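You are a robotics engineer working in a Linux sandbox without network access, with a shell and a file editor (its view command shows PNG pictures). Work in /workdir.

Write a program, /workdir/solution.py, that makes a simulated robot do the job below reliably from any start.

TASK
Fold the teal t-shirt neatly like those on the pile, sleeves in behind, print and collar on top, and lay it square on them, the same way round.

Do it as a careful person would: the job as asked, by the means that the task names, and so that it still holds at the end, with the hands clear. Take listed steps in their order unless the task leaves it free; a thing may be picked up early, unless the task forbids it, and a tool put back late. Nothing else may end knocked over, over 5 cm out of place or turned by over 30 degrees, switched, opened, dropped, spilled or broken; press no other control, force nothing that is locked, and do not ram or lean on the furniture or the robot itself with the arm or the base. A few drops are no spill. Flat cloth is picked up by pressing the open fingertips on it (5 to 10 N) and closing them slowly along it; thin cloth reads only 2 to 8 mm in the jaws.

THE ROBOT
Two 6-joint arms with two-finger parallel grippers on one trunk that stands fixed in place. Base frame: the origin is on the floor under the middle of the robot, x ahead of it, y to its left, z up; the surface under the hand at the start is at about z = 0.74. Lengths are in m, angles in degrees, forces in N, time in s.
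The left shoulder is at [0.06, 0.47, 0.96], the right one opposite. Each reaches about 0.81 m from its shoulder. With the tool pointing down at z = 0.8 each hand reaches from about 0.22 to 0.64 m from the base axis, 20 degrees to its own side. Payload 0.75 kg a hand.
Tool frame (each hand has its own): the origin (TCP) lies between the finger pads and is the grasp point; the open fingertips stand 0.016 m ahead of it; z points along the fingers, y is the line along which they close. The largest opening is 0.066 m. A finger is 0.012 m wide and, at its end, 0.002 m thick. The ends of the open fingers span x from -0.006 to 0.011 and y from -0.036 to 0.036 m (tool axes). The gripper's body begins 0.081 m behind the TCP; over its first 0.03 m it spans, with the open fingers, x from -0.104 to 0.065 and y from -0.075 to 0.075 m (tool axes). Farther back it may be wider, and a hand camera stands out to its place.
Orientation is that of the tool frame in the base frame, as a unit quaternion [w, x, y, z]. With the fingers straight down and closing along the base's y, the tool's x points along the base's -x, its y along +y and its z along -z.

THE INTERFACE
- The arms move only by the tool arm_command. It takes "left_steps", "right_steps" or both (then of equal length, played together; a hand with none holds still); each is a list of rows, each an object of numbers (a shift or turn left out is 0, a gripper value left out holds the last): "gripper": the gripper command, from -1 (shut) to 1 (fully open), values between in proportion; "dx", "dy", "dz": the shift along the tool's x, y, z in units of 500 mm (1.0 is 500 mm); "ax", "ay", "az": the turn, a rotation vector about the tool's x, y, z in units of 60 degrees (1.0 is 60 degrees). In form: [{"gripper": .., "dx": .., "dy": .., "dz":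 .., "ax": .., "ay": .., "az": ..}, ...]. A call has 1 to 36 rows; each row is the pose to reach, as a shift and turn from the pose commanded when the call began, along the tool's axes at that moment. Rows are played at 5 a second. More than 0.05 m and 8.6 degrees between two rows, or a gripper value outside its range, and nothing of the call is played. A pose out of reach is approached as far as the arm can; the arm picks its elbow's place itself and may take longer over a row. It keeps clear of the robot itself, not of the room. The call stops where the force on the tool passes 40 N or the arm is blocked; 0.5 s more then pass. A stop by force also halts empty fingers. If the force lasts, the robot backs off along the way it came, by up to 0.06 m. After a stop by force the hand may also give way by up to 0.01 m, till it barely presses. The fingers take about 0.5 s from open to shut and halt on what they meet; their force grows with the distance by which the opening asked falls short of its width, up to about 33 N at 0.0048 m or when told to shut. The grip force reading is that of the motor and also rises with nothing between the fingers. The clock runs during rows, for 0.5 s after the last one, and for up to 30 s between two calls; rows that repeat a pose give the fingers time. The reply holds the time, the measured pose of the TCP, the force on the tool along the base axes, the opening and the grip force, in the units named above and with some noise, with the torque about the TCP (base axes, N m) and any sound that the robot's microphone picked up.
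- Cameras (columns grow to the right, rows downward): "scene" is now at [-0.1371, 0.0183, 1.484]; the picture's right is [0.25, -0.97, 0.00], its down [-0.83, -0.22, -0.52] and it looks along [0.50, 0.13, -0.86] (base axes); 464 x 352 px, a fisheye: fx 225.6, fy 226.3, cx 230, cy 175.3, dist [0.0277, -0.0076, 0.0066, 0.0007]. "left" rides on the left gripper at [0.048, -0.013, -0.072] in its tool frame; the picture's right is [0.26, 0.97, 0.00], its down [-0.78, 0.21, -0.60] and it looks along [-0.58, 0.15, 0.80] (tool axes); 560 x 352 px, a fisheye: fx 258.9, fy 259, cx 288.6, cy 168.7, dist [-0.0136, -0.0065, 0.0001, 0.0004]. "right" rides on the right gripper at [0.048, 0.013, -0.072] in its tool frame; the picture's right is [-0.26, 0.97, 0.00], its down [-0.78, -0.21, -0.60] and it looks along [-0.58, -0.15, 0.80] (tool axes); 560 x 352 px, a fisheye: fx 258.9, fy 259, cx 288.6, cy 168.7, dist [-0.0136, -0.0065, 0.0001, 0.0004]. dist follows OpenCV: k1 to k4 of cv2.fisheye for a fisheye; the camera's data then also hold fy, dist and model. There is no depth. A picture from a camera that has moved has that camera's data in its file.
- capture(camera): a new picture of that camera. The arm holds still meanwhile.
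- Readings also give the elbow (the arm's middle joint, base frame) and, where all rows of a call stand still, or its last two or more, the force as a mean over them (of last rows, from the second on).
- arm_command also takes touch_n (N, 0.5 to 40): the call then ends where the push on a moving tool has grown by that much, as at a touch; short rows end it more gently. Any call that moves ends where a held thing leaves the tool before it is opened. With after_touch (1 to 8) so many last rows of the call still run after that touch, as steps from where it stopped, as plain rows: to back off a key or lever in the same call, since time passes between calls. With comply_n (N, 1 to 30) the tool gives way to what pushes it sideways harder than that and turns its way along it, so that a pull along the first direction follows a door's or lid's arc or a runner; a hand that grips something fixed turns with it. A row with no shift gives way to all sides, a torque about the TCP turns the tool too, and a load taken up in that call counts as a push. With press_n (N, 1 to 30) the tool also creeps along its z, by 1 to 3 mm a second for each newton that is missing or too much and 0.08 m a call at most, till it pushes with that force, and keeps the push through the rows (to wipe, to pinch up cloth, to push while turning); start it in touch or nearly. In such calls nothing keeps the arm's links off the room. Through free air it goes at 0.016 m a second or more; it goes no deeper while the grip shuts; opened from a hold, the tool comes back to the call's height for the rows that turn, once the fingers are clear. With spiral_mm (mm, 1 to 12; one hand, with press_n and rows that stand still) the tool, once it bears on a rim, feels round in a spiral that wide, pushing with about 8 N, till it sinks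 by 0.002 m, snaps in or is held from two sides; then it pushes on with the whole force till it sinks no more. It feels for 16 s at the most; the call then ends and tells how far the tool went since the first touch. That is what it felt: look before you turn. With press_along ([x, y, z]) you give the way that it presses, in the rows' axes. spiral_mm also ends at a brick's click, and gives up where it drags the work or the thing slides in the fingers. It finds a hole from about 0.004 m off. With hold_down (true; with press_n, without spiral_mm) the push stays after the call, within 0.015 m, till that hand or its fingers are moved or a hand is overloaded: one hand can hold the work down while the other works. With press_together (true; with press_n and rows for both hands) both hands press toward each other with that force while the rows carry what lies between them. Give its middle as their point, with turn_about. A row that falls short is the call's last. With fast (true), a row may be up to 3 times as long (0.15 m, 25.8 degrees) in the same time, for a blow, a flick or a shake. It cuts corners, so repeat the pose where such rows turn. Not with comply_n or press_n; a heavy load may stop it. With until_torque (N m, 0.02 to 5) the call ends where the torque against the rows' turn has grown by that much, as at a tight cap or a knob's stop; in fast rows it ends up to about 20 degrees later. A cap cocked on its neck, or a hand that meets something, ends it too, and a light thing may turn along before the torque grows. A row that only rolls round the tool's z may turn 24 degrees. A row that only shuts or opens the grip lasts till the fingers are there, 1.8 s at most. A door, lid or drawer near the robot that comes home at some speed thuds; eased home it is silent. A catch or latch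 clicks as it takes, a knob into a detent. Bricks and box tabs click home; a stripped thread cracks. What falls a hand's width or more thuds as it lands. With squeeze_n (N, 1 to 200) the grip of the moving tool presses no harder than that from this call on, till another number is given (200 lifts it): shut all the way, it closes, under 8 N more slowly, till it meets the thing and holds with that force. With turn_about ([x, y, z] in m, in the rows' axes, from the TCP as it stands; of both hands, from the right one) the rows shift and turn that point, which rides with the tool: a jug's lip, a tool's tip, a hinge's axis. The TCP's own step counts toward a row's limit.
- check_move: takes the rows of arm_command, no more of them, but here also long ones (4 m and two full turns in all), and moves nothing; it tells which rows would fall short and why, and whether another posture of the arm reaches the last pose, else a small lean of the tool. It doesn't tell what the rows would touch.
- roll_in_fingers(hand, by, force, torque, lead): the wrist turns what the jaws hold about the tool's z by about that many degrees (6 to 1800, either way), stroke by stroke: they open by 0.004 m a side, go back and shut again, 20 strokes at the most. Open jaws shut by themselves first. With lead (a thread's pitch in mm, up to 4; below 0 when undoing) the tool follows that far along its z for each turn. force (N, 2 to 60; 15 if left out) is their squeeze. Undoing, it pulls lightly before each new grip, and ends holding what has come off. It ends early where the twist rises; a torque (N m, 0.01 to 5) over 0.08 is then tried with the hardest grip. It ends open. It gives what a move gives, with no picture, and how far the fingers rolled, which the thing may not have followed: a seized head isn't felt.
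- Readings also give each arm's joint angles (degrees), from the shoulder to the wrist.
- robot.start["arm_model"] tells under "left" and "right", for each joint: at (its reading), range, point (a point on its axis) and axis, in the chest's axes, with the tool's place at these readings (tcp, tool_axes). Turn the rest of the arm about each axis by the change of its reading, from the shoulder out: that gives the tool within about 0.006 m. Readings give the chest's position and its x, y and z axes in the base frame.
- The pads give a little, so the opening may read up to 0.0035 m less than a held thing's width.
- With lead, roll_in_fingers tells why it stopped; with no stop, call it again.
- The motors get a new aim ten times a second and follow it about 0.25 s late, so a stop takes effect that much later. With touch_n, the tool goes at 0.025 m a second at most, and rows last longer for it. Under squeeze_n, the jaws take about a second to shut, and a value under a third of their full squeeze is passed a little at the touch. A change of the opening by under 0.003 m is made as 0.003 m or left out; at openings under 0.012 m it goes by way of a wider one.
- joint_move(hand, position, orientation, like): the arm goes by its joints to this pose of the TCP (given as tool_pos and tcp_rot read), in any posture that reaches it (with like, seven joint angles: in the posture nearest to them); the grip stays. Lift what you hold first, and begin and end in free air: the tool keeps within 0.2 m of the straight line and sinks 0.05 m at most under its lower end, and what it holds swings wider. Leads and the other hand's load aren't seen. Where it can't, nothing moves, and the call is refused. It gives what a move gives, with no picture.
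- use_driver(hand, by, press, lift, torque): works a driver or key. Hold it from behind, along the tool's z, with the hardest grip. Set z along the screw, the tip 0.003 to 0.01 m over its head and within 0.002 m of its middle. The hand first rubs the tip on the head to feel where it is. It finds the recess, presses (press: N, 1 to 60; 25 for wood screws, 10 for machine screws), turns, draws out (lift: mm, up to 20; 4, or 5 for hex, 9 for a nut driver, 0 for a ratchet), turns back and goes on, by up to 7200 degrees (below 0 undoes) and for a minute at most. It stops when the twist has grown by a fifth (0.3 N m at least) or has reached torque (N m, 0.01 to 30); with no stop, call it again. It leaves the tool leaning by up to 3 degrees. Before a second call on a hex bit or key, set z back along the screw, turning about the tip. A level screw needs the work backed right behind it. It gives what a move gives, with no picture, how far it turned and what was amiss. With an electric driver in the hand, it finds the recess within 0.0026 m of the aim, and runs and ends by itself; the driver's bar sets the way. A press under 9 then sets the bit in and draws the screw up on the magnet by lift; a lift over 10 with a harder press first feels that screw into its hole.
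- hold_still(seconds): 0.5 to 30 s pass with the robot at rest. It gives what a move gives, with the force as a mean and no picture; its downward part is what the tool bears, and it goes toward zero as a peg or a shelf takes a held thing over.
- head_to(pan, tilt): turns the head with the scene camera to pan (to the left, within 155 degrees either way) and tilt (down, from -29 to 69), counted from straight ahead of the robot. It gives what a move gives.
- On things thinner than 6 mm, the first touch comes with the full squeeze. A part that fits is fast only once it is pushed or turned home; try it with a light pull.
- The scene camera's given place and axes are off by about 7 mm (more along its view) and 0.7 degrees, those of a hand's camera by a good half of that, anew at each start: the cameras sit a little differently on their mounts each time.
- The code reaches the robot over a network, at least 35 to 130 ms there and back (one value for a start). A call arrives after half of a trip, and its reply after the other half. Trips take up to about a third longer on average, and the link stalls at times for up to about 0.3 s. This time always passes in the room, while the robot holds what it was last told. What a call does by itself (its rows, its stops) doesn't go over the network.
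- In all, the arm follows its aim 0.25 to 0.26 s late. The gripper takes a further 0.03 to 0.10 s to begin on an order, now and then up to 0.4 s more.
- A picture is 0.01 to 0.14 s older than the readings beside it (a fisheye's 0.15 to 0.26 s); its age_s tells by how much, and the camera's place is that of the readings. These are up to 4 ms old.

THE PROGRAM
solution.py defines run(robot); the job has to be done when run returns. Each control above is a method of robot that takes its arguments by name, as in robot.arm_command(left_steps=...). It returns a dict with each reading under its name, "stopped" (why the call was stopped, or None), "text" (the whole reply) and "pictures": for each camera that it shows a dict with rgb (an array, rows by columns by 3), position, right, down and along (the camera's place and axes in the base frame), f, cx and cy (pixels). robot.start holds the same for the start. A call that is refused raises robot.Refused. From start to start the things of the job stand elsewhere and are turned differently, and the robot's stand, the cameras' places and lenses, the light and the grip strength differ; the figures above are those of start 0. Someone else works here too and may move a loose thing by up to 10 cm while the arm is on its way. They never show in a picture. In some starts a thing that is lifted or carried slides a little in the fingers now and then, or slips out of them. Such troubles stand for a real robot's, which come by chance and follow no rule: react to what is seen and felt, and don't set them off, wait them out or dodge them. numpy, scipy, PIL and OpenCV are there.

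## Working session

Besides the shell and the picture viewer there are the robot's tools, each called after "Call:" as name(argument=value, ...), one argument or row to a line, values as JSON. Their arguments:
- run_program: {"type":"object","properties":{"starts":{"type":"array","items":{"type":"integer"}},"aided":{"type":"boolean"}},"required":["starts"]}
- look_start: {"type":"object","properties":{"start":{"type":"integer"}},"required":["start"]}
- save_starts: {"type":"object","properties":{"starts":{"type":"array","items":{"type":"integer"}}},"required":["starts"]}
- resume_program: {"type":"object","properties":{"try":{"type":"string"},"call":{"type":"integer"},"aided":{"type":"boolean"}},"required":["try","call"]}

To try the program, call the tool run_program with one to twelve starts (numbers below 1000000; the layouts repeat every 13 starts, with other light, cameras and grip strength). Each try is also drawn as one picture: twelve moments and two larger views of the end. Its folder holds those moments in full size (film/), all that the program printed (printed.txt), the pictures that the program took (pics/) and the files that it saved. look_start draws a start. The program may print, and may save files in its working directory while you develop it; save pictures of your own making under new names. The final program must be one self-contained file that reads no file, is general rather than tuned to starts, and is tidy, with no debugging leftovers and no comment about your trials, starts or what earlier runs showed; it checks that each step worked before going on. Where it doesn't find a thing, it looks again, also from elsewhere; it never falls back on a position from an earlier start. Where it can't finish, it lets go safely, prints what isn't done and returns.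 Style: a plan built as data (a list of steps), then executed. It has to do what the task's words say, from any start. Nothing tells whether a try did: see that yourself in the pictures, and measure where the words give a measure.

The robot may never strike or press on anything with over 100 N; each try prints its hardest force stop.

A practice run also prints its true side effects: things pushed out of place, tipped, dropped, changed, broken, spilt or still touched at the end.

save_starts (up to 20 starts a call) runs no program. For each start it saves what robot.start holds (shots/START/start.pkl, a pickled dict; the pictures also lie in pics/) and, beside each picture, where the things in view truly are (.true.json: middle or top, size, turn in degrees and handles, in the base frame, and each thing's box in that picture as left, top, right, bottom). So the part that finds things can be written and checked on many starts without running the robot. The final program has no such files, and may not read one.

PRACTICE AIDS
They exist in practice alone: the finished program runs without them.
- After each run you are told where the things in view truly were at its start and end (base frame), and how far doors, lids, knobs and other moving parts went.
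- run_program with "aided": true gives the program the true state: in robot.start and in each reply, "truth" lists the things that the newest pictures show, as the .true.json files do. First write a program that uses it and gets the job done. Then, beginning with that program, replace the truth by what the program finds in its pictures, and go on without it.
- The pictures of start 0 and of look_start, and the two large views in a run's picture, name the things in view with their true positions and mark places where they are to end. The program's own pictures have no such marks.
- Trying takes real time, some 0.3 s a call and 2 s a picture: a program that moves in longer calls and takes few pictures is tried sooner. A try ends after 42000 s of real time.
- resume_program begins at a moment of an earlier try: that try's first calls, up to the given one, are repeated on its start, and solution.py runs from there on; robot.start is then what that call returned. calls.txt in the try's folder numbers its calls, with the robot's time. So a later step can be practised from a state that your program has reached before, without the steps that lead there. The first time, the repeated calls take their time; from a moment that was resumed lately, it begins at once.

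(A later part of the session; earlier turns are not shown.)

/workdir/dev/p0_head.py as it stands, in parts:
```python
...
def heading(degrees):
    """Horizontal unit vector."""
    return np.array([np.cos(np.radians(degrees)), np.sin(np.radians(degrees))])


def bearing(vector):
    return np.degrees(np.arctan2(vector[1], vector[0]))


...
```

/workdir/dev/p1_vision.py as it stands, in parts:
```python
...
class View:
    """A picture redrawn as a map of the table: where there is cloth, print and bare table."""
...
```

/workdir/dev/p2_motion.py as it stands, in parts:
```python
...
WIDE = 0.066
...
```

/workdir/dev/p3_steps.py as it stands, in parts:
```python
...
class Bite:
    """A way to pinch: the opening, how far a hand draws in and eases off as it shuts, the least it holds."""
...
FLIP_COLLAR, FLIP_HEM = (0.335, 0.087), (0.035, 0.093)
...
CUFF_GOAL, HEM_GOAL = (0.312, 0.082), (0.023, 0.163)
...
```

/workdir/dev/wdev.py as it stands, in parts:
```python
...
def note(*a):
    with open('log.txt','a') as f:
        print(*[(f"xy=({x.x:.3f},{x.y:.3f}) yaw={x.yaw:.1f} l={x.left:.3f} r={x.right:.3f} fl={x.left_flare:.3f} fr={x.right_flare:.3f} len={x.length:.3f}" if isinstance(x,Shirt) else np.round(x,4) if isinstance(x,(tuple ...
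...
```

```bash
cd /workdir/dev; cat p3_steps.py
```

```text
# ---------------------------------------------------------------- the job

SIDES = {"left": 1, "right": -1}
HEAD_POSES = ((-10, 52), (-24, 48), (6, 48))
TRIES = 4
MOVED_AREA = 0.0005
STRAY_AREA = 0.003
SLIGHT_PLEAT = 0.016
LARGEST_PACKET = 0.225
RIM_SCALE = 0.994
TURNING_LAG = 0.022


@dataclass(frozen=True)
class Bite:
    """A way to pinch: the opening, how far a hand draws in and eases off as it shuts, the least it holds."""
    opening: float
    draw: float = 0.0
    ease: float = 0.0
    least: float = 0.0012


@dataclass(frozen=True)
class Spot:
    """Where the shirt has to lie, how nearly, and the holds (u, v, the hand's yaw on it) to slide it by."""
    centre: np.ndarray
    yaw: float
    margin: float
    holds: dict
    opening: float = 0.04

    def has(self, shirt):
        return np.linalg.norm(shirt.centre - self.centre) < self.margin and abs(shirt.yaw - self.yaw) < 11


FLAT_BITE = Bite(0.036, least=0.0022)
EDGE_BITE = Bite(0.04, draw=0.013)
SHOULDER_BITE = Bite(0.055, draw=0.01, ease=0.003, least=0.0022)
CORNER_BITE = Bite(0.055, draw=0.012, ease=0.003)

SIDEWAYS = Spot(np.array([0.46, 0.02]), 91, 0.05, {"left": (0.27, 0.122, -40), "right": (0.075, -0.09, -30)})
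LAID_OVER = Spot(np.array([0.515, 0.017]), 90, 0.05, {"left": (0.30, 0.0, -180), "right": (0.07, 0.0, 0)})
COLLAR_NEAR = Spot(np.array([0.435, 0.0]), 180, 0.027, {"left": (0.32, -0.05, -270), "right": (0.10, 0.045, -126)})

# The right hand with its camera looking down on the origin.
CAMERA_DOWN = Pose(np.array([0.012, -0.034]), 0.33, 110, 52 * heading(290), WIDE)

# Turning the shirt: the centres that it passes, and the share of the turn that is done there.
TURN_WAY = (((0.45, 0.11), 0.05), ((0.475, 0.095), 0.45))

# Laying the shirt over: where it is pinched (u, v), and where the fingertips go (x, height).
FLIP_COLLAR, FLIP_HEM = (0.335, 0.087), (0.035, 0.093)
FLIP_WAY = ((0.235, 0.32), (0.255, 0.305), (0.28, 0.28), (0.32, 0.225), (0.345, 0.205),
            (0.43, 0.15), (0.57, 0.025), (0.59, 0.003))

# Folding: how far each hand rolls either way, the arc's height over its span, and where the pinched
# cuff and hem corner go (u, distance from the first fold) or the shoulders (past the hem, aside).
SIDE_ROLL, SIDE_ARC = 70, 0.425
CUFF_GOAL, HEM_GOAL = (0.312, 0.082), (0.023, 0.163)
HALF_ROLL, HALF_ARC = 56, 0.25
SHOULDER_U, SHOULDER_GOAL = 0.348, (-0.012, 0.013)

# Drawing the packet on to the pile: the way's angle to the pile's axis, and the corner's height.
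DRAW_ANGLE, DRAW_HEIGHT = 52, 0.15


class Job:
    """What is known of the shirt and the pile, and the actions that change it.

    An action returns the shirt as it should lie afterwards; a check looks whether it does.
    """

    def __init__(self, robot):
        self.robot = robot
        self.troubles = (Trouble, robot.Refused)
        self.arms = Arms(robot)
        self.correction = np.zeros(6)
        self.waiting = {}
        self.watchful = True
        self.head = self.view = self.shirt_view = None
        self.shirt = self.pile = self.pattern = self.turned_by = None

    def carry_out(self, step):
        """Do a step and check it; after a trouble, try anew if the shirt still has the shape it had."""
        self.watchful = True
        for tries_left in reversed(range(TRIES)):
            waiting = self.waiting
            try:
                if step.spot:
                    self.fetch(step.spot)
                expected = step.action(self)
                self.park(step.waiting)
                self.from_any_side(step.check, expected)
                return
            except self.troubles as trouble:
                if not tries_left or self.pile is None:
                    raise
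                print(f"Could not {step.what}: {trouble}. Trying again.")
                self.let_go()
                self.park(waiting)
                self.from_any_side(Job.see_again, self.shirt)

    def fetch(self, find_spot):
        """Slide the shirt to its spot if it lies elsewhere."""
        for _ in range(2):
            spot = find_spot(self)
            if not spot.has(self.shirt):
                expected = self.slide_to(spot)
                self.park(self.waiting)
                self.from_any_side(Job.see_again, expected)

    # ------------------------------------------------------------ looking

    def look(self, camera="scene"):
        picture = self.robot.capture(camera=camera)["pictures"][camera]
        return View(Camera(picture, self.correction if camera == "scene" else np.zeros(6)))

    def correct_camera(self, shift):
        self.correction[:3] += shift
        self.view = View(Camera(self.view.camera.picture, self.correction))

    def from_any_side(self, check, expected):
        """Make a check in a new picture; if it fails, turn the head and look again."""
        for pose in HEAD_POSES:
            if pose != self.head:
                self.robot.head_to(pan=pose[0], tilt=pose[1])
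                self.head = pose
            try:
                self.view = self.look()
                return check(self, expected)
            except Trouble:
                if pose == HEAD_POSES[-1]:
                    raise

    def see_shirt(self, expected):
        self.shirt_view = self.view.without(self.pile, 0.016)
        self.shirt = self.shirt_view.fit(expected, expected.yaw + np.arange(-32, 33, 8))

    def see_pile(self):
        """Find the pile by its outline, and which way round it lies by its print."""
        view = self.view.without(self.shirt, 0.01)
        rough = view.search(PILE, range(-45, 45, 9))
        _, yaw = view.find_print(self.pattern, rough.centre, PILE_HEIGHT)
        self.pile = view.fit(PILE, [yaw])

    def see_both(self, expected):
        self.see_shirt(expected)
        self.see_pile()

    def see_again(self, expected):
        """Find the shirt anew, and the pile too unless an arm hides it."""
        self.see_shirt(expected)
        with suppress(Trouble):
            self.see_pile()

    def see_everything(self, expected):
        """Find the shirt, whose size tells how far the camera's height is off, its print and the pile."""
        view = self.view
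        shirt = view.fit(expected, range(-180, 180, 12))
        scale = view.refine(replace(shirt, scale=RIM_SCALE, free=(("scale",),))).scale
        self.correct_camera([0, 0, (view.camera.position[2] - TABLE_Z) * (RIM_SCALE / scale - 1)])
        shirt = self.shirt = self.view.fit(expected, [shirt.yaw])
        self.pattern = self.view.ink_patch(shirt.at(PRINT_U, 0), shirt.yaw, 0.002, PRINT_SIZE)
        self.see_pile()

    def see_turned(self, expected):
        """The hands turned the shirt about a known point, which tells how far the camera is off."""
        self.see_shirt(expected)
        miss = self.shirt.centre - expected.centre
        if np.linalg.norm(miss) > 0.06 or abs(self.shirt.yaw - expected.yaw) > 20:
            raise Trouble("the shirt did not go with the hands")
        gain = np.eye(2) - turn([0, 0, self.turned_by])[:2, :2]
        self.correct_camera([*-np.linalg.solve(gain.T @ gain + 0.04 * np.eye(2), gain.T @ miss), 0])
        self.see_shirt(expected)

    def deepest_pleat(self):
        """The length of cloth that a pleat takes up, and the v of the side where that is most."""
        return max((self.shirt_view.shortfall(self.shirt, v), v) for v in (-0.1, 0.1))

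    def see_smooth(self, expected):
        self.see_shirt(expected)
        if self.deepest_pleat()[0] > 1.5 * SLIGHT_PLEAT:
            raise Trouble("a pleat is left")

    def print_error(self, view):
        """How far the print on top of the pile lies from where it belongs, and how far it is turned."""
        goal = self.pile.centre + PILE_PRINT * self.pile.up
        centre, yaw = view.find_print(self.pattern, goal, PILE_HEIGHT + PACKET_HEIGHT)
        return centre - goal, wrap(yaw - self.pile.yaw)

    def see_on_pile(self, expected):
        """No cloth lies beside the pile, the print is square on it, and from above nothing sticks out."""
        if self.view.without(expected, 0.03).cloth.sum() * MAP_STEP ** 2 > STRAY_AREA:
            raise Trouble("cloth lies beside the pile")
        shift, angle = self.print_error(self.view)
        if np.linalg.norm(shift) > 0.035 or abs(angle) > 17:
            raise Trouble("the shirt does not lie square on the pile")
        self.park({"right": CAMERA_DOWN.but(self.pile.centre)})
        if self.look("right").extent(PILE_HEIGHT + PACKET_HEIGHT) > LARGEST_PACKET:
            raise Trouble("cloth sticks out of the pile")

    # ------------------------------------------------------------ handling cloth

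    def park(self, poses):
        """Lift the hands and take them to where they hide nothing."""
        self.waiting, aims = poses, self.arms.aim
        for _ in range(2):
            with self.else_let_go():
                lifted = {hand: aims[hand].but(height=max(aims[hand].height, 0.1)) for hand in poses}
                return self.arms.move(lifted, poses, step=0.048)
        raise Trouble("the hands cannot get clear")

    def let_go(self):
        """Open the fingers where they are, then lift them."""
        for hand, pose in self.arms.aim.items():
            opened = pose.but(opening=max(pose.opening, 0.04))
            lifted = opened.but(height=max(pose.height, 0.15))
            with suppress(*self.troubles):
                self.arms.move({hand: opened}, {hand: opened}, {hand: lifted})

    @contextmanager
    def else_let_go(self):
        """For moves that only leave the cloth: if one is stopped, let go where the hands are and go on."""
        try:
            yield
        except Trouble:
            self.let_go()

    def hover(self, poses):
        """Bring the hands close over the cloth, and see that it still lies where it did."""
        poses = {hand: within_reach(hand, pose, level=True) for hand, pose in poses.items()}
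        self.arms.move(each(poses, rise=0.09), each(poses, rise=0.018))
        if self.watchful and self.look().change_since(self.view) > MOVED_AREA:
            self.watchful = False
            raise Trouble("something has been moved")
        return poses

    def press(self, poses, force):
        """Lower the hovering fingertips till they press with that force; returns the poses told."""
        arms = self.arms
        idle = {hand: np.clip(arms.push(hand), 2, 5) for hand in poses}
        poses = {hand: pose.but(np.clip(pose.place - arms.measured(hand).place, -0.008, 0.008), -0.004)
                 for hand, pose in poses.items()}
        for _ in range(8):
            arms.move(poses, step=0.015)
            lacking = {hand: force + idle[hand] - arms.push(hand) for hand in poses}
            if max(lacking.values()) < 1.5:
                return poses
            poses = {hand: pose.but(rise=-np.clip(lacking[hand] / ARM_STIFFNESS, 0, 0.004))
                     for hand, pose in poses.items()}
        raise Trouble("the fingers do not meet the table")

    def pinch(self, poses, bite):
        """Pinch up the cloth; returns the poses at which the shut fingers touch the table."""
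        arms, held, centre = self.arms, {}, self.shirt.centre
        poses = self.hover(each(poses, opening=bite.opening))
        middle = np.mean([pose.place for pose in poses.values()], axis=0) if len(poses) > 1 else centre
        draws = {hand: bite.draw * unit(middle - pose.place) for hand, pose in poses.items()}
        for force in (6.5, 8, 9):
            pressed = self.press(poses, force)
            floors = {hand: arms.measured(hand).height for hand in poses}
            shut = {hand: pose.but(draws[hand], bite.ease, opening=0) for hand, pose in pressed.items()}
            arms.move(shut, step=0.004)
            for hand in shut:
                if arms.width(hand) > bite.least:
                    held[hand] = poses.pop(hand).but(draws[hand], height=floors[hand], opening=0)
            if not poses:
                return held
            arms.move(each(poses, rise=0.004), each(poses, rise=0.04))
            poses = {hand: pose.but(0.006 * unit(centre - pose.place)) for hand, pose in poses.items()}
            arms.move(each(poses, rise=0.018))
        raise Trouble("the fingers do not catch the cloth")

    def carry(self, held, stages):
        """Carry pinched cloth through the stages; after a stop, to the nearer end of the way."""
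        try:
            self.arms.move(*stages, step=0.03)
        except Trouble:
            way = [held, *stages]
            gaps = [np.linalg.norm(stage["right"].tip - self.arms.aim["right"].tip) for stage in way]
            reached = np.argmin(gaps)
            if reached < len(stages) / 2:
                self.arms.move(*way[max(reached - 1, 0)::-1], step=0.03)
                raise
            self.arms.move(*way[reached:], step=0.03)

    def fold_over(self, held, ends, arc, opening):
        """Carry pinched cloth along arcs to the end poses, let it go and stroke its edge flat."""
        heights = {hand: arc * np.linalg.norm(ends[hand].place - pose.place) for hand, pose in held.items()}
        stages = [{hand: pose.toward(ends[hand], (1 - np.cos(angle)) / 2)
                             .but(rise=0.003 + heights[hand] * np.sin(angle)) for hand, pose in held.items()}
                  for angle in np.linspace(0, np.pi, 11)[1:]]
        self.carry(held, stages)
        opened = each(stages[-1], opening=opening)
        stroked = {hand: pose.but(0.011 * heading(pose.yaw + 90 * SIDES[hand]))
                   for hand, pose in opened.items()}
        with self.else_let_go():
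            self.arms.move(opened, stroked, step=0.02)
            self.arms.move(each(stroked, rise=0.06), step=0.02)

    def slide_to(self, spot, by_way_of=()):
        """Press on the shirt and slide it to a spot, by way of other centres and yaws.

        Two hands part a little as they go, which keeps the cloth between them taut.
        """
        start = last = self.shirt

        def hands_on(shirt, spread, heights):
            poses = {}
            for hand, (u, v, hand_yaw) in spot.holds.items():
                place = shirt.centre + (shirt.at(u, v) - shirt.centre) * (1 + spread)
                pose = Pose(place, heights[hand], shirt.yaw + hand_yaw, opening=spot.opening)
                poses[hand] = within_reach(hand, pose, level=True)
            return poses

        shirts = []
        for centre, yaw in (*by_way_of, (spot.centre, spot.yaw + TURNING_LAG * (spot.yaw - start.yaw))):
            shift, angle = centre - last.centre, yaw - last.yaw
            count = int(np.ceil(max(abs(angle) / 14, np.linalg.norm(shift) / 0.07, 1)))
            shirts += [start.moved(last.centre + shift * share, last.yaw + angle * share)
                       for share in np.linspace(0, 1, count + 1)[1:]]
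            last = shirts[-1]
        pressed = self.press(self.hover(hands_on(start, 0, dict.fromkeys(spot.holds, 0.002))), 4.5)
        heights = {hand: pose.height + 0.002 for hand, pose in pressed.items()}
        stages = [hands_on(shirt, 0.03 + 0.03 * (i + 1) / len(shirts), heights) for i, shirt in enumerate(shirts)]
        try:
            self.arms.move(*stages)
        finally:
            self.shirt = replace(start, yaw=self.arms.aim["right"].yaw - spot.holds["right"][2])
        return last

    def lengthwise_grips(self, collar, hem, lean=0):
        """Both hands at places near collar and hem, closing across the shirt and leaning inward."""
        shirt = self.shirt
        return {"left": Pose(collar, 0, shirt.yaw - 180, -lean * shirt.up),
                "right": Pose(hem, 0, shirt.yaw, lean * shirt.up)}

    # ------------------------------------------------------------ the actions

    def expect_flat_shirt(self):
        return FLAT

    def turn_shirt(self):
        """Draw the shirt to the left, then turn it, so that no part is pushed ahead of the hands."""
        self.turned_by = SIDEWAYS.yaw - self.shirt.yaw
        way = [(np.array(centre), self.shirt.yaw + share * self.turned_by) for centre, share in TURN_WAY]
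        return self.slide_to(SIDEWAYS, way)

    def smooth_out(self):
        """If turning has left a pleat, stroke collar and hem apart along the side where it is deepest."""
        shirt = self.shirt
        depth, v = self.deepest_pleat()
        if depth > SLIGHT_PLEAT:
            grips = self.lengthwise_grips(shirt.at(0.30, v), shirt.at(0.07, v), 24)
            pressed = self.press(self.hover(each(grips, rise=0.002)), 4.5)
            parted = {hand: pose.but(SIDES[hand] * (depth / 2 + 0.012) * shirt.up, 0.002)
                      for hand, pose in pressed.items()}
            self.arms.move(parted, step=0.015)
        return shirt

    def flip_over(self):
        """Lift the near fold line till the shirt hangs, and lay it down print under, side on top."""
        shirt = self.shirt
        held = self.pinch(self.lengthwise_grips(shirt.at(*FLIP_COLLAR), shirt.at(*FLIP_HEM), 24), FLAT_BITE)
        span = np.linalg.norm(held["left"].place - held["right"].place) + 0.004
        middle = (held["left"].place + held["right"].place) / 2

        def at(x, rise):
            return {hand: pose.but(place=np.array([x, middle[1] + SIDES[hand] * span / 2]), rise=rise)
                    for hand, pose in held.items()}

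        stages = [each(held, rise=0.03), at(middle[0] - 0.02, 0.17), *(at(x, rise) for x, rise in FLIP_WAY)]
        self.carry(held, stages)
        opened = each(stages[-1], opening=0.05)
        with self.else_let_go():
            self.arms.move(opened, each(opened, rise=0.06), step=0.03)
        return ONE_SIDE_IN.moved((FLIP_WAY[-1][0] - HALF_WIDTH, shirt.y), 90)

    def fold_side(self):
        """Fold the near side in by its sleeve and hem; the hands roll so that the bites turn over."""
        shirt, view = self.shirt, self.shirt_view
        up, across = shirt.up, shirt.across
        sleeve = view.corner(shirt.at(*SLEEVE_TIP), across + 0.3 * up)
        cuff = view.edge(sleeve + 0.02 * up - 0.035 * across, up) - 0.012 * up
        hem = view.corner(shirt.at(*HEM_CORNER), across - up) + 0.01 * up - 0.018 * across
        grips = {hand: pose.but(yaw=pose.yaw - SIDES[hand] * SIDE_ROLL)
                 for hand, pose in self.lengthwise_grips(cuff, hem).items()}
        held, ends = self.pinch(grips, EDGE_BITE), {}
        for hand, (u, gap) in zip(HANDS, (CUFF_GOAL, HEM_GOAL)):
            pose, side = held[hand], SIDES[hand]
            ends[hand] = pose.but(place=shirt.at(u, shirt.side(-1, u) + gap),
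                                  yaw=pose.yaw + 2 * SIDE_ROLL * side, lean=-20 * side * up)
        self.fold_over(held, ends, SIDE_ARC, 0.035)
        return STRIP.moved(shirt.centre, shirt.yaw)

    def turn_strip(self):
        shirt = self.shirt
        halfway = (shirt.centre + COLLAR_NEAR.centre) / 2 + [0.008, -0.01], (shirt.yaw + COLLAR_NEAR.yaw) / 2
        return self.slide_to(COLLAR_NEAR, [halfway])

    def fold_half(self):
        """Fold the shoulders over to the hem, so low that the sleeves have no room to swing out."""
        shirt, grips, ends = self.shirt, {}, {}
        for hand, side in SIDES.items():
            inward = side * shirt.across
            edge = self.shirt_view.edge(shirt.at(0.33, shirt.side(-side, 0.33)), -inward)
            place = edge + (SHOULDER_U - 0.33) * shirt.up + 0.014 * inward
            grips[hand] = Pose(place, 0.002, shirt.yaw - 180 - (90 + HALF_ROLL) * side, 26 * inward)
        held = self.pinch(grips, SHOULDER_BITE)
        past_hem, aside = SHOULDER_GOAL
        travel = -(SHOULDER_U - shirt.bottom + past_hem) * shirt.up - aside * shirt.across
        for hand, side in SIDES.items():
            pose, inward = held[hand], side * shirt.across
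            ends[hand] = pose.but(travel - 0.012 * inward, 0.012, yaw=pose.yaw + 2 * HALF_ROLL * side,
                                  lean=35 * inward - 10 * shirt.up)
        self.fold_over(held, ends, HALF_ARC, 0.025)
        return replace(PACKET.moved(shirt.at(0.09, 0), shirt.yaw - 180), left=shirt.left, right=shirt.right)

    def spot_by_pile(self):
        """Where the packet's diagonal points at the pile's middle, along the way that it is drawn."""
        pile = self.pile
        centre = pile.centre + PILE_MIDDLE * pile.up + 0.315 * heading(pile.yaw + DRAW_ANGLE - 2)
        return Spot(centre, pile.yaw + DRAW_ANGLE - 44, 0.02, {"right": (self.shirt.bottom + 0.075, 0, 25)}, WIDE)

    def bring_to_pile(self):
        return self.slide_to(self.spot_by_pile())

    def draw_on_pile(self):
        """Scoop up the packet's nearest corner and draw it over the pile, the last bit by sight."""
        pile, shirt = self.pile, self.shirt
        inward, back = heading(shirt.yaw + 42), heading(pile.yaw + DRAW_ANGLE)
        corner = shirt.at(shirt.bottom, -shirt.right)
        place = self.shirt_view.corner(corner, -inward, beyond=0.008) + 0.008 * inward
        held = self.pinch({"right": Pose(place, 0.003, bearing(inward) - 90, 20 * inward)}, CORNER_BITE)
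        pile_corner = pile.centre - 0.071 * pile.up - (shirt.right + 0.014) * pile.across
        goal = pile_corner + ((held["right"].place - corner) @ inward) * heading(pile.yaw + 42)
        short = {"right": Pose(goal + 0.023 * back, PILE_HEIGHT + 0.028, pile.yaw - 45, opening=0)}
        self.carry(held, [each(held, height=0.04), each(held, height=DRAW_HEIGHT),
                          each(short, shift=0.055 * back, height=DRAW_HEIGHT), short])
        lacking = 0.028
        with suppress(Trouble):
            lacking = np.clip(self.print_error(self.look())[0] @ back, 0, 0.05)
        end = each(short, shift=-lacking * back, rise=-0.012)
        with self.else_let_go():
            self.arms.move(end, step=0.012)
            self.arms.move(each(end, opening=0.03), each(end, opening=0.03, height=0.16))
        return replace(pile, heights=(0.012, PILE_HEIGHT + PACKET_HEIGHT))


# ---------------------------------------------------------------- the plan

@dataclass(frozen=True)
class Step:
    """An action, where the hands wait after it, the check that it worked, and where it needs the shirt."""
    what: str
    action: Callable
    waiting: dict
    check: Callable
    spot: Callable = None


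def beside(left_yaw, right_yaw):
    return {"left": Pose(np.array([0.36, 0.31]), 0.15, left_yaw),
            "right": Pose(np.array([0.40, -0.25]), 0.17, right_yaw)}


def past_pile(left_yaw, right_yaw):
    return {**beside(left_yaw, right_yaw), "right": Pose(np.array([0.33, -0.52]), 0.2, right_yaw)}


ASTRIDE = {hand: Pose(np.array([0.42, 0.2 * side]), 0.12, -90 * side, (0, -25 * side))
           for hand, side in SIDES.items()}

PLAN = [
    Step("find the shirt and the pile", Job.expect_flat_shirt, past_pile(-35, -20), Job.see_everything),
    Step("turn the shirt sideways", Job.turn_shirt, beside(-90, 90), Job.see_turned),
    Step("smooth it out", Job.smooth_out, beside(-90, 90), Job.see_smooth),
    Step("lay it on its print, one side in", Job.flip_over, beside(-90, 90), Job.see_shirt, lambda _: SIDEWAYS),
    Step("fold the other side in", Job.fold_side, beside(-181, -36), Job.see_shirt, lambda _: LAID_OVER),
    Step("turn its collar toward the robot", Job.turn_strip, ASTRIDE, Job.see_shirt, lambda _: LAID_OVER),
    Step("fold it in half", Job.fold_half, past_pile(-90, 20), Job.see_both, lambda _: COLLAR_NEAR),
    Step("slide it up to the pile", Job.bring_to_pile, past_pile(-90, -30), Job.see_both),
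    Step("lay it square on the pile", Job.draw_on_pile, past_pile(-90, -30), Job.see_on_pile, Job.spot_by_pile),
]


def run(robot):
    job = Job(robot)
    for number, step in enumerate(PLAN):
        try:
            job.carry_out(step)
        except job.troubles as trouble:
            job.let_go()
            print(f"Stopped: {trouble}. Not done: {'; '.join(left.what for left in PLAN[number:])}.")
            return
    print("The shirt lies folded on the pile.")
```

```bash
cd /workdir/dev; cat wdev.py; cat v0.py; cat v20.py; cat dr.py; cat nk.py; cat fu.py; cat fin2.py
```

```text
import json,traceback
def note(*a):
    with open('log.txt','a') as f:
        print(*[(f"xy=({x.x:.3f},{x.y:.3f}) yaw={x.yaw:.1f} l={x.left:.3f} r={x.right:.3f} fl={x.left_flare:.3f} fr={x.right_flare:.3f} len={x.length:.3f}" if isinstance(x,Shirt) else np.round(x,4) if isinstance(x,(tuple,np.ndarray)) else x) for x in a],file=f)
class Spy:
    def __init__(s,r): s.r=r; s.start=r.start; s.Refused=r.Refused; s.truth=[]; s.n={'scene':0,'right':0,'left':0}; s.tag='look'
    def __getattr__(s,k): return getattr(s.r,k)
    def capture(s,camera):
        o=s.r.capture(camera=camera); s.truth=o.get('truth',[]); s.n[camera]+=1; note('PIC',camera,s.n[camera],s.tag); s.tag='look'
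        for t in s.truth:
            if t['name']=='teal t-shirt' and camera=='scene': note('TRUTH',t['own_corners'],t['neck'],'top',t['top_z'],'corners',t['corners'],'mid',t['centre'],'open',t['lies_open'])
        F=[(*t['centre'],t['yaw']+90) for t in sorted(s.truth,key=lambda t:-t['centre'][2]) if t['name'].startswith('folded')]
        if F: note('TOP',*F)
        if F and 'pile' not in s.n and F[0][2]>0.78: s.n['pile']=1; note('PILE',F[0][0],F[0][1],F[0][3])
        return o
def _wrap(cls,name,before=None,after=None):
    f=getattr(cls,name)
    def g(s,*a,**k):
        if before: before(s,*a,**k)
        try: r=f(s,*a,**k)
        except Exception as e:
            note('EXC',name,str(e)[-150:]); raise
        if after: after(s,r,*a,**k)
        return r
    setattr(cls,name,g)
_play=Arms.play
def play(s,rows):
    opens=any(s.aim[h].opening==0 and rows[-1][h].opening>0 for h in rows[0]); shuts=any(s.aim[h].opening>0 and rows[-1][h].opening==0 for h in rows[0])
    if opens: snap(s.robot,'scene','held')
    try:
        _play(s,rows)
    finally:
        note(f" t={s.reply['time_s']:.1f}",*[f"{h[0]} aim={np.round(rows[-1][h].place,3)} h={rows[-1][h].height:.3f} err={np.round((s.measured(h).tip-rows[-1][h].tip)*1000).astype(int)} Fz={s.reply[h+'_contact_force'][2]} w={s.reply[h+'_width']}" for h in rows[0]])
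Arms.play=play; STEP=[None]
def snap(robot,cam,tag): robot.tag=tag; robot.capture(camera=cam)
_wrap(Job,'carry_out',before=lambda s,step:(note('==',step.action.__name__),STEP.__setitem__(0,step.action.__name__)),after=lambda s,r,step:note('DONE',s.shirt,'| pile',s.pile,'cor',s.correction[:2],'dz',round(s.correction[2],4),*getattr(s,'error',())))
_wrap(Job,'hover',before=lambda s,p:setattr(s.robot,'tag','hover'))
_wrap(View,'misfit',after=lambda s,r,shirt:note('fit',shirt,r))
_wrap(View,'change_since',after=lambda s,r,e:note('change',round(r,5)))
_wrap(View,'corner',after=lambda s,r,near,d,**k:note('corner',r,r-near))
_wrap(View,'find_print',after=lambda s,r,*a:note('print',*r))
_wrap(Job,'print_error',after=lambda s,r,v:note('perr',*r))
_wrap(View,'edge',after=lambda s,r,near,d:note('edge',r,round(float((r-near)@d),4)))
_wrap(Job,'carry'); _wrap(Job,'slide_to'); _wrap(Job,'pinch')
_wrap(Job,'deepest_pleat',after=lambda s,r:note('pleat',r))
SPOT=[]
def overview(job,tag):
    SPOT.append(job.pile.centre+0.012*job.pile.up)
    yaw=110; p=Pose(np.zeros(2),0,yaw,heading(yaw+180)*52,WIDE); cam=p.tcp+p.axes@np.array([0.048,0.013,-0.072])
    job.arms.move({'right':p.but(shift=SPOT[0]-cam[:2]+[-0.025,0],height=0.82+0.34-cam[2])},step=0.045)
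    snap(job.robot,'right',tag)
_bp=Job.bring_to_pile
def bring_to_pile(job):
    if not SPOT: overview(job,'before'); job.park(job.waiting)
    return _bp(job)
PLAN[-2]=replace(PLAN[-2],action=bring_to_pile)
JOBS=[]
_wrap(Job,'__init__',after=lambda s,r,robot:JOBS.append(s))
def layout(robot):
    T=[t for t in robot.start['truth'] if t['name']=='teal t-shirt'][0]
    LAY=[(0.423,0.035),(0.453,0.061),(0.423,0.016),(0.474,-0.041),(0.495,-0.087),(0.484,0.015),(0.426,-0.061),(0.441,-0.047),(0.433,-0.077),(0.433,-0.076),(0.428,0.04),(0.502,-0.089),(0.401,0.07)]
    return int(np.argmin([np.hypot(T['centre'][0]-a,T['centre'][1]-b) for a,b in LAY]))
_run=run
def run(robot):
    k=layout(robot); variant(k); note('variant',k)
    _run(Spy(robot))
    if STEP[0]=='draw_on_pile': overview(JOBS[-1],'final')
def variant(k): pass
SHIFT={}
def _displace(name):
    f=getattr(Job,name)
    def g(job):
        e=f(job)
        if name in SHIFT:
            d=SHIFT.pop(name); job.park(beside(-90,90) if name!='turn_strip' else ASTRIDE); job.from_any_side(Job.see_shirt,e)
            sp={'flip_over':LAID_OVER,'turn_strip':COLLAR_NEAR}[name]; e=job.slide_to(replace(sp,centre=sp.centre+d[:2],yaw=sp.yaw+d[2]))
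        return e
    g.__name__=name
    PLAN[:]=[replace(s,action=g) if s.action.__name__==name else s for s in PLAN]
_displace('flip_over'); _displace('turn_strip')
def variant(k):
    k=min(k,8) if k<10 else k-1
    globals().update([dict(),dict(HALF_ARC=0.22,SHOULDER_GOAL=(-0.002,0.013)),dict(DRAW_HEIGHT=0.135)][k%3])
    SHIFT.clear(); SHIFT.update({4:{'flip_over':(-0.06,0.05,10)},7:{'turn_strip':(0.03,-0.06,-10)}}.get(k,{}))
import re,sys,numpy as np
from an import *
hd=lambda a:np.array([np.cos(np.radians(a)),np.sin(np.radians(a))])
# the draw: bite width, corner offset, shear, closed-loop error, end place of middle / neck / hem in the pile's axes
for r in [r for p in sys.argv[1:] for r in runs(p)]:
    S=sections(r); L=open(r+'/log.txt').read()
    if 'draw_on_pile' not in S or 'DONE' not in S['draw_on_pile']: continue
    D=S['draw_on_pile']; x,y,a=map(float,re.findall(r'PILE (\S+) (\S+) (\S+)',L)[-1]); R=np.array([hd(a),hd(a+90)])
    w=[float(v) for v in re.findall(r' w=(\S+)',D)]; w=[v for v in w if v<0.02]; fz=re.findall(r'err=\[(.*?)\] Fz=(\S+) w=0\.00',D)[0]
    d=done(S['bring_to_pile']); c0,n0,_=truth(S['bring_to_pile']); Rb=np.array([hd(d[2]),hd(d[2]+90)]); q0=Rb@(n0-c0[:2].mean(0))[:2]
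    c,n,_=truth(D); q=R@(n-c[:2].mean(0))[:2]; mid=np.array(eval(re.findall(r'mid (\[.*?\])',D)[-1]))
    co=re.findall(r'corner \[(.*?)\] \[(.*?)\]',D)[-1]; pe=re.findall(r'perr \[(.*?)\] (\S+)',D)
    print(r.split('start')[1],'bite',[round(v*1e3,1) for v in w[:2]],'Fz',fz[1],'cor',mm(Rb@np.array(co[1].split(),float)),'yaw',round(d[2]-a),'shear',mm(q-q0),'perr',*[f"{mm(R@np.array(p.split(),float))}{float(t):.0f}" for p,t in pe[:2]],'mid',mm(R@(mid[:2]-[x,y])),'neck',mm(R@(n[:2]-[x,y])),'hem',mm(R@(c[:2].mean(0)[:2]-[x,y])),'pile',round(a))
import re,sys,numpy as np
from an import *
hd=lambda a:np.array([np.cos(np.radians(a)),np.sin(np.radians(a))])
# neck relative to hem corners' middle (u beyond hem, v to the left) per stage
for r in [r for p in sys.argv[1:] for r in runs(p)]:
    S=sections(r); out=[r.split('start')[1]]; v0=None
    for k in ('turn_strip','fold_half','bring_to_pile','draw_on_pile'):
        d=done(S.get(k,''))
        if d is None: continue
        c,n,z=truth(S[k]); a=d[2]-(180 if k=='turn_strip' else 0)
        if k=='draw_on_pile': a=float(re.findall(r'PILE \S+ \S+ (\S+)',open(r+'/log.txt').read())[-1])
        q=(n-(c[0]+c[1])/2)[:2]; u=q@hd(a); v=q@hd(a+90)
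        if v0 is None: v0=v; out+=['strip',mm(d[:2]),d[2],'w',mm(2*d[3]),'fl',d[5],'v0',mm(v)]; continue
        out+=['|',k[:6],mm([u,v-v0]),'z',mm(z-(0.801 if k=='draw_on_pile' else 0.742))]
        if k=='fold_half': out+=['fit',mm(d[:2]),d[2],mm([2*d[3],d[7]])]
    print(*out)
import sys,glob,os,re,json
from geo import *
# fu.py RUN cols: last scene picture of unaided runs in the pile's axes; camera offset from the pile in the first look
PILES={0:(0.344,-0.401,-78),1:(0.348,-0.386,-84),2:(0.357,-0.362,-79),3:(0.453,-0.484,-112),4:(0.367,-0.467,-102),5:(0.38,-0.409,-60),6:(0.366,-0.437,-110),7:(0.346,-0.446,-72),8:(0.363,-0.419,-71),10:(0.351,-0.337,-114),11:(0.517,-0.494,-90),12:(0.337,-0.327,-72)}
t=[t for t in json.load(open('../shots/9/pics/000_scene.true.json'))['things'] if t['name'].startswith('folded')]; t=max(t,key=lambda t:t['centre'][2]); PILES[9]=(*t['centre'][:2],t['yaw'])
cols=int(sys.argv[2]); res=float(os.environ.get('RES',0.0012)); h=0.15; ims=[]
def rect(c,ctr,a,z,res,h):
    u=np.array([np.cos(a),np.sin(a),0]); v=np.array([-u[1],u[0],0]); g=np.arange(h,-h,-res)
    uv=project(c,np.array([*ctr,z])+g[:,None,None]*u+g[None,:,None]*v).astype(np.float32); return cv2.remap(c['rgb'],uv[...,0],uv[...,1],cv2.INTER_CUBIC),g
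for r in sorted(glob.glob(f'../runs/{sys.argv[1]}*'),key=lambda r:int(r.split('start')[1])):
    s=int(r.split('start')[1])
    if os.environ.get('S') and str(s) not in os.environ['S'].split(','): continue
    x,y,a=PILES[s%13]; a=np.radians(a+90); fs=sorted(glob.glob(r+'/pics/*_scene.png')); pair=[]
    for f,z in ((fs[1],0.80),(fs[-1],0.82)):
        im,g=rect(load(f),(x,y),a,z,res,h); im=np.clip(im*(225/np.percentile(im,97)),0,255).astype(np.uint8)
        px=lambda u,v:(int((h-v)/res),int((h-u)/res)); cv2.rectangle(im,px(0.0995,0.09),px(-0.0995,-0.09),(255,0,0),1); pair.append(im)
    cv2.putText(pair[0],str(s),(3,14),0,0.5,(120,0,0)); ims.append(np.vstack(pair))
while len(ims)%cols: ims.append(ims[0]*0)
save('t.png',np.vstack([np.hstack(ims[i:i+cols]) for i in range(0,len(ims),cols)]))
import sys,glob,os,re
from geo import *
from an import runs,sections,mm
# fin2.py RUN cols [before]: final hand-camera picture in the pile's axes, camera offset taken from the 'before' picture
cols=int(sys.argv[2]); ims=[]; res=float(os.environ.get('RES',0.001)); h=float(os.environ.get('H',0.145))
def tagged(r,cam):
    tags=[l.split()[3] for l in open(r+'/log.txt') if l.startswith('PIC '+cam)]
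    return dict(zip(tags,sorted(glob.glob(f'{r}/pics/*_{cam}.png'))[1:]))
def rect(c,ctr,a,z,res,h):
    u=np.array([np.cos(a),np.sin(a),0]); v=np.array([-u[1],u[0],0]); g=np.arange(h,-h,-res)
    uv=project(c,np.array([*ctr,z])+g[:,None,None]*u+g[None,:,None]*v).astype(np.float32); return cv2.remap(c['rgb'],uv[...,0],uv[...,1],cv2.INTER_CUBIC),g
def teal(im):
    from scipy.ndimage import binary_fill_holes
    f=cv2.GaussianBlur(im.astype(np.float32),(0,0),1); m=binary_fill_holes((f[...,1]>1.25*f[...,0]+3)&(f[...,2]>1.15*f[...,0]))
    n,l,st,_=cv2.connectedComponentsWithStats(m.astype(np.uint8)); return l==1+np.argmax(st[1:,4])
for r in [r for p in sys.argv[1].split(',') for r in runs(p)]:
    if os.environ.get('S') and r.split('start')[1] not in os.environ['S'].split(','): continue
    T=tagged(r,'right'); L=open(r+'/log.txt').read()
    if 'final' not in T or 'before' not in T: continue
    x,y,a=map(float,re.findall(r'PILE (\S+) (\S+) (\S+)',L)[-1]); a=np.radians(a); R=np.array([[np.cos(a),np.sin(a)],[-np.sin(a),np.cos(a)]])
    im,g=rect(load(T['before']),(x,y),a,0.79,0.001,0.17); m=teal(im); us=g[m.sum(1)>15]; vs=g[m.sum(0)>15]
    off=np.array([us.max()-0.097,(vs.max()+vs.min())/2-0.003]); ctr=np.array([x,y])+R.T@off
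    im,g=rect(load(T['final']),ctr,a,0.815,res,h); m=teal(im)
    if len(sys.argv)>3: im,g=rect(load(T['before']),ctr,a,0.795,res,h)
    im=np.clip(im*(205/np.percentile(im,97)),0,255).astype(np.uint8)
    px=lambda u,v:(int((h-v)/res),int((h-u)/res))
    cv2.rectangle(im,px(0.0995,0.09),px(-0.0995,-0.09),(255,0,0),1)
    t=re.findall(r'neck|TRUTH .*?\]\] (\[.*?\]) top (\S+) corners (\[\[.*?\]\]) mid (\[.*?\]) open (\S+)',L)[-1]
    for p in eval(t[2]): cv2.circle(im,px(*(R@(np.array(p[:2])-[x,y]))),3,(255,255,255),-1)
    cv2.circle(im,px(*(R@(np.array(eval(t[0])[:2])-[x,y]))),3,(255,0,255),-1)
    cv2.putText(im,r.split('start')[1],(3,14),0,0.5,(120,0,0)); ims.append(im)
    row=lambda u:g[m[int((h-u)/res)]]
    print(r.split('start')[1],'off',mm(off),'pile',mm([np.ptp(us),np.ptp(vs)]),'L',mm([row(u).max() if len(row(u)) else 0 for u in (-0.05,0,0.05)]),'R',mm([row(u).min() if len(row(u)) else 0 for u in (-0.05,0,0.05)]),'u',mm(g[m.sum(1)*res>0.06][[0,-1]]),'top',mm(float(t[1])-.801),'open',t[4])
while len(ims)%cols: ims.append(ims[0]*0)
save('/workdir/dev/t.png',np.vstack([np.hstack(ims[i:i+cols]) for i in range(0,len(ims),cols)]))
```

```bash
cd /workdir; ls; ls tries | tail -30 2>/dev/null; cd dev; python3 dr.py 025; python3 nk.py 025
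```

```text
dev
pics
runs
shots
solution.py
start0
325 bite [5.3, 4.4] Fz 13.3 cor [11 -4] yaw 10 shear [ 0 -9] perr [15 25]1 [2 2]4 mid [-8 -9] neck [93 -1] hem [ 69 -20] pile 12
326 bite [6.8, 6.5] Fz 12.8 cor [12  0] yaw 10 shear [ -7 -25] perr [16 18]1 [4 2]1 mid [-10   5] neck [90  3] hem [71  8] pile 6
327 bite [6.5, 6.0] Fz 10.2 cor [13 -1] yaw 9 shear [-3 -6] perr [ 7 16]9 [1 4]9 mid [-4  1] neck [91 12] hem [75  8] pile 11
328 bite [7.6, 7.1] Fz 9.7 cor [18 12] yaw 10 shear [ -7 -11] perr [23 11]2 [14 -3]2 mid [2 1] neck [99 -7] hem [86 -9] pile -22
329 bite [5.6, 4.5] Fz 12.7 cor [15  3] yaw 8 shear [ -2 -11] perr [11 26]0 [-4  4]1 mid [-16  -5] neck [ 78 -12] hem [ 52 -14] pile -12
330 bite [1.9, 1.9] Fz 12.1 cor [ 17 -14] yaw 13 shear [-18 -26] perr [ 8 18]-1 [-4  8]-2 mid [ 5 14] neck [95 10] hem [100  32] pile 30
331 bite [1.9, 1.5] Fz 11.3 cor [12  2] yaw 14 shear [-20 -37] perr [28 24]3 [ 4 -6]3 mid [5 9] neck [96 12] hem [95 37] pile -20
332 bite [6.2, 6.0] Fz 12.8 cor [12 -6] yaw 2 shear [-8 -4] perr [16 22]-6 [2 4]-2 mid [-7 -7] neck [ 89 -16] hem [ 60 -25] pile 18
334 bite [5.9, 5.6] Fz 10.5 cor [7 5] yaw 7 shear [ -1 -10] perr [28  4]-3 [ 20 -10]-2 mid [  9 -11] neck [106 -21] hem [ 87 -11] pile 4
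335 bite [7.5, 7.3] Fz 11.1 cor [11 11] yaw 14 shear [ -1 -12] perr [10  2]9 [11 -2]11 mid [-1  4] neck [94 12] hem [80 22] pile -24
336 bite [6.3, 6.1] Fz 9.5 cor [13  1] yaw 6 shear [-1 -9] perr [21 18]4 [10  2]1 mid [-3 -4] neck [95 -7] hem [67  5] pile 0
337 bite [7.3, 6.9] Fz 11.3 cor [12  3] yaw 7 shear [ -2 -14] perr [18 20]5 [4 1]7 mid [-3 -6] neck [94  7] hem [ 71 -11] pile 18
325 strip [445  -4] 179.2 w 156 fl -0.008 v0 29 | fold_h [25  1] z 32 fit [562   3] -2.0 [172 166] | bring_ [24 -1] z 32 | draw_o [ 23 -10] z 33
326 strip [440   2] 178.5 w 156 fl -0.018 v0 8 | fold_h [24 11] z 35 fit [559   8] -6.4 [176 165] | bring_ [26 11] z 35 | draw_o [ 19 -14] z 35
327 strip [441   5] 183.7 w 150 fl 0.013 v0 5 | fold_h [19  6] z 38 fit [556  18] 5.8 [158 172] | bring_ [18  5] z 36 | draw_o [16 -1] z 34
328 strip [439  -4] 175.4 w 156 fl -0.015 v0 -3 | fold_h [20 16] z 37 fit [556  -7] -10.3 [186 164] | bring_ [20 17] z 37 | draw_o [12  6] z 38
329 strip [438  -7] 179.8 w 146 fl -0.014 v0 6 | fold_h [30  7] z 43 fit [563  -4] -1.0 [156 168] | bring_ [28  7] z 40 | draw_o [26 -4] z 39
330 strip [433   2] 178.6 w 162 fl -0.034 v0 -4 | fold_h [14 11] z 36 fit [550   5] -9.0 [180 167] | bring_ [13  8] z 36 | draw_o [ -5 -17] z 34
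331 strip [433  -4] 180.1 w 158 fl -0.028 v0 4 | fold_h [21 11] z 34 fit [551  -1] -2.9 [170 174] | bring_ [20  9] z 34 | draw_o [  0 -29] z 35
332 strip [446   1] 177.9 w 150 fl -0.006 v0 10 | fold_h [39  3] z 45 fit [570  10] -11.6 [170 162] | bring_ [38  2] z 42 | draw_o [30 -1] z 37
334 strip [446   4] 179.3 w 152 fl -0.017 v0 -6 | fold_h [21  6] z 36 fit [558   7] -0.9 [164 165] | bring_ [20  5] z 36 | draw_o [19 -4] z 37
335 strip [441  -5] 177.0 w 154 fl -0.003 v0 -1 | fold_h [14  9] z 37 fit [549  -9] -5.3 [170 170] | bring_ [15  4] z 36 | draw_o [14 -9] z 37
336 strip [441   0] 182.7 w 146 fl 0.01 v0 -1 | fold_h [29 -3] z 42 fit [558  13] 1.0 [156 169] | bring_ [29 -2] z 39 | draw_o [ 28 -11] z 38
337 strip [439  -7] 183.7 w 158 fl -0.002 v0 10 | fold_h [27 21] z 35 fit [556   7] 5.8 [174 180] | bring_ [25 22] z 35 | draw_o [23  8] z 33ls: cannot access 'tries': No such file or directory
```

```bash
cd /workdir/dev; RES=0.00075 H=0.135 python3 fin2.py 025 4
```

```text
325 off [17 -7] pile [186 171] L [78 83 89] R [-85 -87 -85] u [ 94 -89] top 33 open 0.28
326 off [-8 17] pile [185 170] L [91 91 92] R [-75 -77 -74] u [ 94 -86] top 35 open 0.27
327 off [-13  -9] pile [185 169] L [82 90 97] R [-68 -70 -71] u [100 -80] top 34 open 0.26
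328 off [-14   3] pile [187 170] L [91 93 95] R [-78 -83 -80] u [103 -82] top 38 open 0.28
329 off [-10   2] pile [185 169] L [82 83 85] R [-75 -82 -83] u [ 86 -92] top 39 open 0.26
330 off [-8  9] pile [186 171] L [101 109 118] R [-75 -74 -74] u [112 -77] top 34 open 0.3
331 off [  0 -20] pile [186 169] L [ 94 103 112] R [-80 -83 -77] u [104 -82] top 35 open 0.3
332 off [0 8] pile [184 169] L [90 82 85] R [-81 -86 -92] u [103 -80] top 37 open 0.27
334 off [-23 -12] pile [188 171] L [79 81 85] R [-84 -87 -90] u [109 -83] top 37 open 0.26
335 off [-10   4] pile [182 167] L [87 89 94] R [-67 -71 -73] u [100 -78] top 37 open 0.26
336 off [-13  -2] pile [182 167] L [82 81 82] R [-69 -79 -80] u [ 99 -78] top 38 open 0.26
337 off [11 -2] pile [194 177] L [87 92 94] R [-91 -89 -92] u [ 98 -94] top 33 open 0.28
```

View /workdir/dev/t.png

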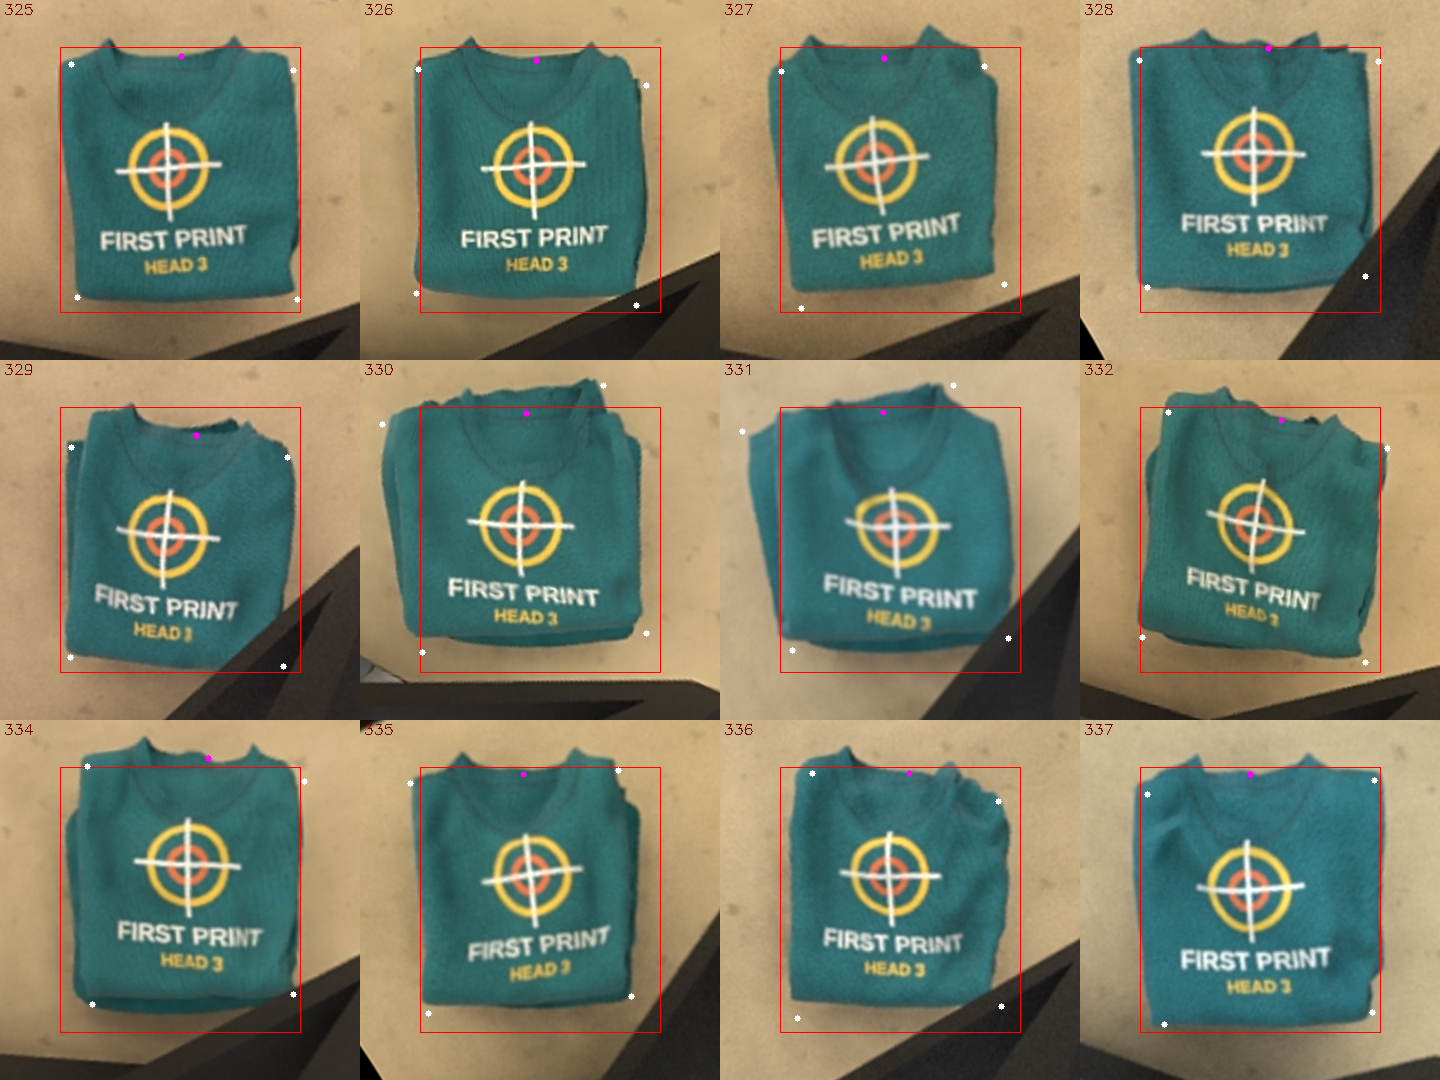

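```bash
cd /workdir/dev; mkdir -p old25; cp p0_head.py p1_vision.py p2_motion.py p3_steps.py old25/
python3 - <<'E'
s=open('p3_steps.py').read()
s=s.replace("CORNER_BITE = Bite(0.055, draw=0.012, ease=0.003)","CORNER_BITE = Bite(WIDE, draw=0.012, ease=0.003, least=0.0035)")
s=s.replace("beyond=0.008) + 0.008 * inward","beyond=0.008) + 0.013 * inward")
s=s.replace("FLIP_COLLAR, FLIP_HEM = (0.335, 0.087), (0.035, 0.093)","FLIP_COLLAR, FLIP_HEM = (0.335, 0.092), (0.035, 0.098)")
s=s.replace("CUFF_GOAL, HEM_GOAL = (0.312, 0.082), (0.023, 0.163)","CUFF_GOAL, HEM_GOAL = (0.312, 0.089), (0.023, 0.170)")
open('p3_steps.py','w').write(s)
E
cat > v26.py <<'E'
OFF=[0,0]
_co=View.corner
def corner(s,near,d,**k):
    r=_co(s,near,d,**k)
    return r-OFF[0]*d+OFF[1]*heading(bearing(d)-90) if 'beyond' in k else r
View.corner=corner
def variant(k):
    k=min(k,8) if k<10 else k-1
    OFF[:]=[(-0.014,0),(-0.007,0),(0,0),(0.007,0),(0.014,0),(0,0.012),(0,0),(-0.014,0),(0.007,0),(-0.007,0),(0.014,0),(0,-0.012)][k]
    note('OFF',*OFF)
E
./mk.sh v0.py; python3 mock2.py 0 1 2 3 4 5 6 7 8 10 11 12 | sort -u | cut -c1-170 | grep -v ' 6[89]\., ' | head; ./mk.sh v26.py; python3 mock2.py 0 4 | sort -u | cut -c1-170 | grep -v ' 6[89]\., ' | head
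```

```text
0 time 126; 1 time 118; 2 time 117; 3 time 118; 4 time 116; 5 time 122; 6 time 117; 7 time 119; 8 time 117; 10 time 116; 11 time 118; 12 time 117; 
0 time 126; 4 time 116; 
```

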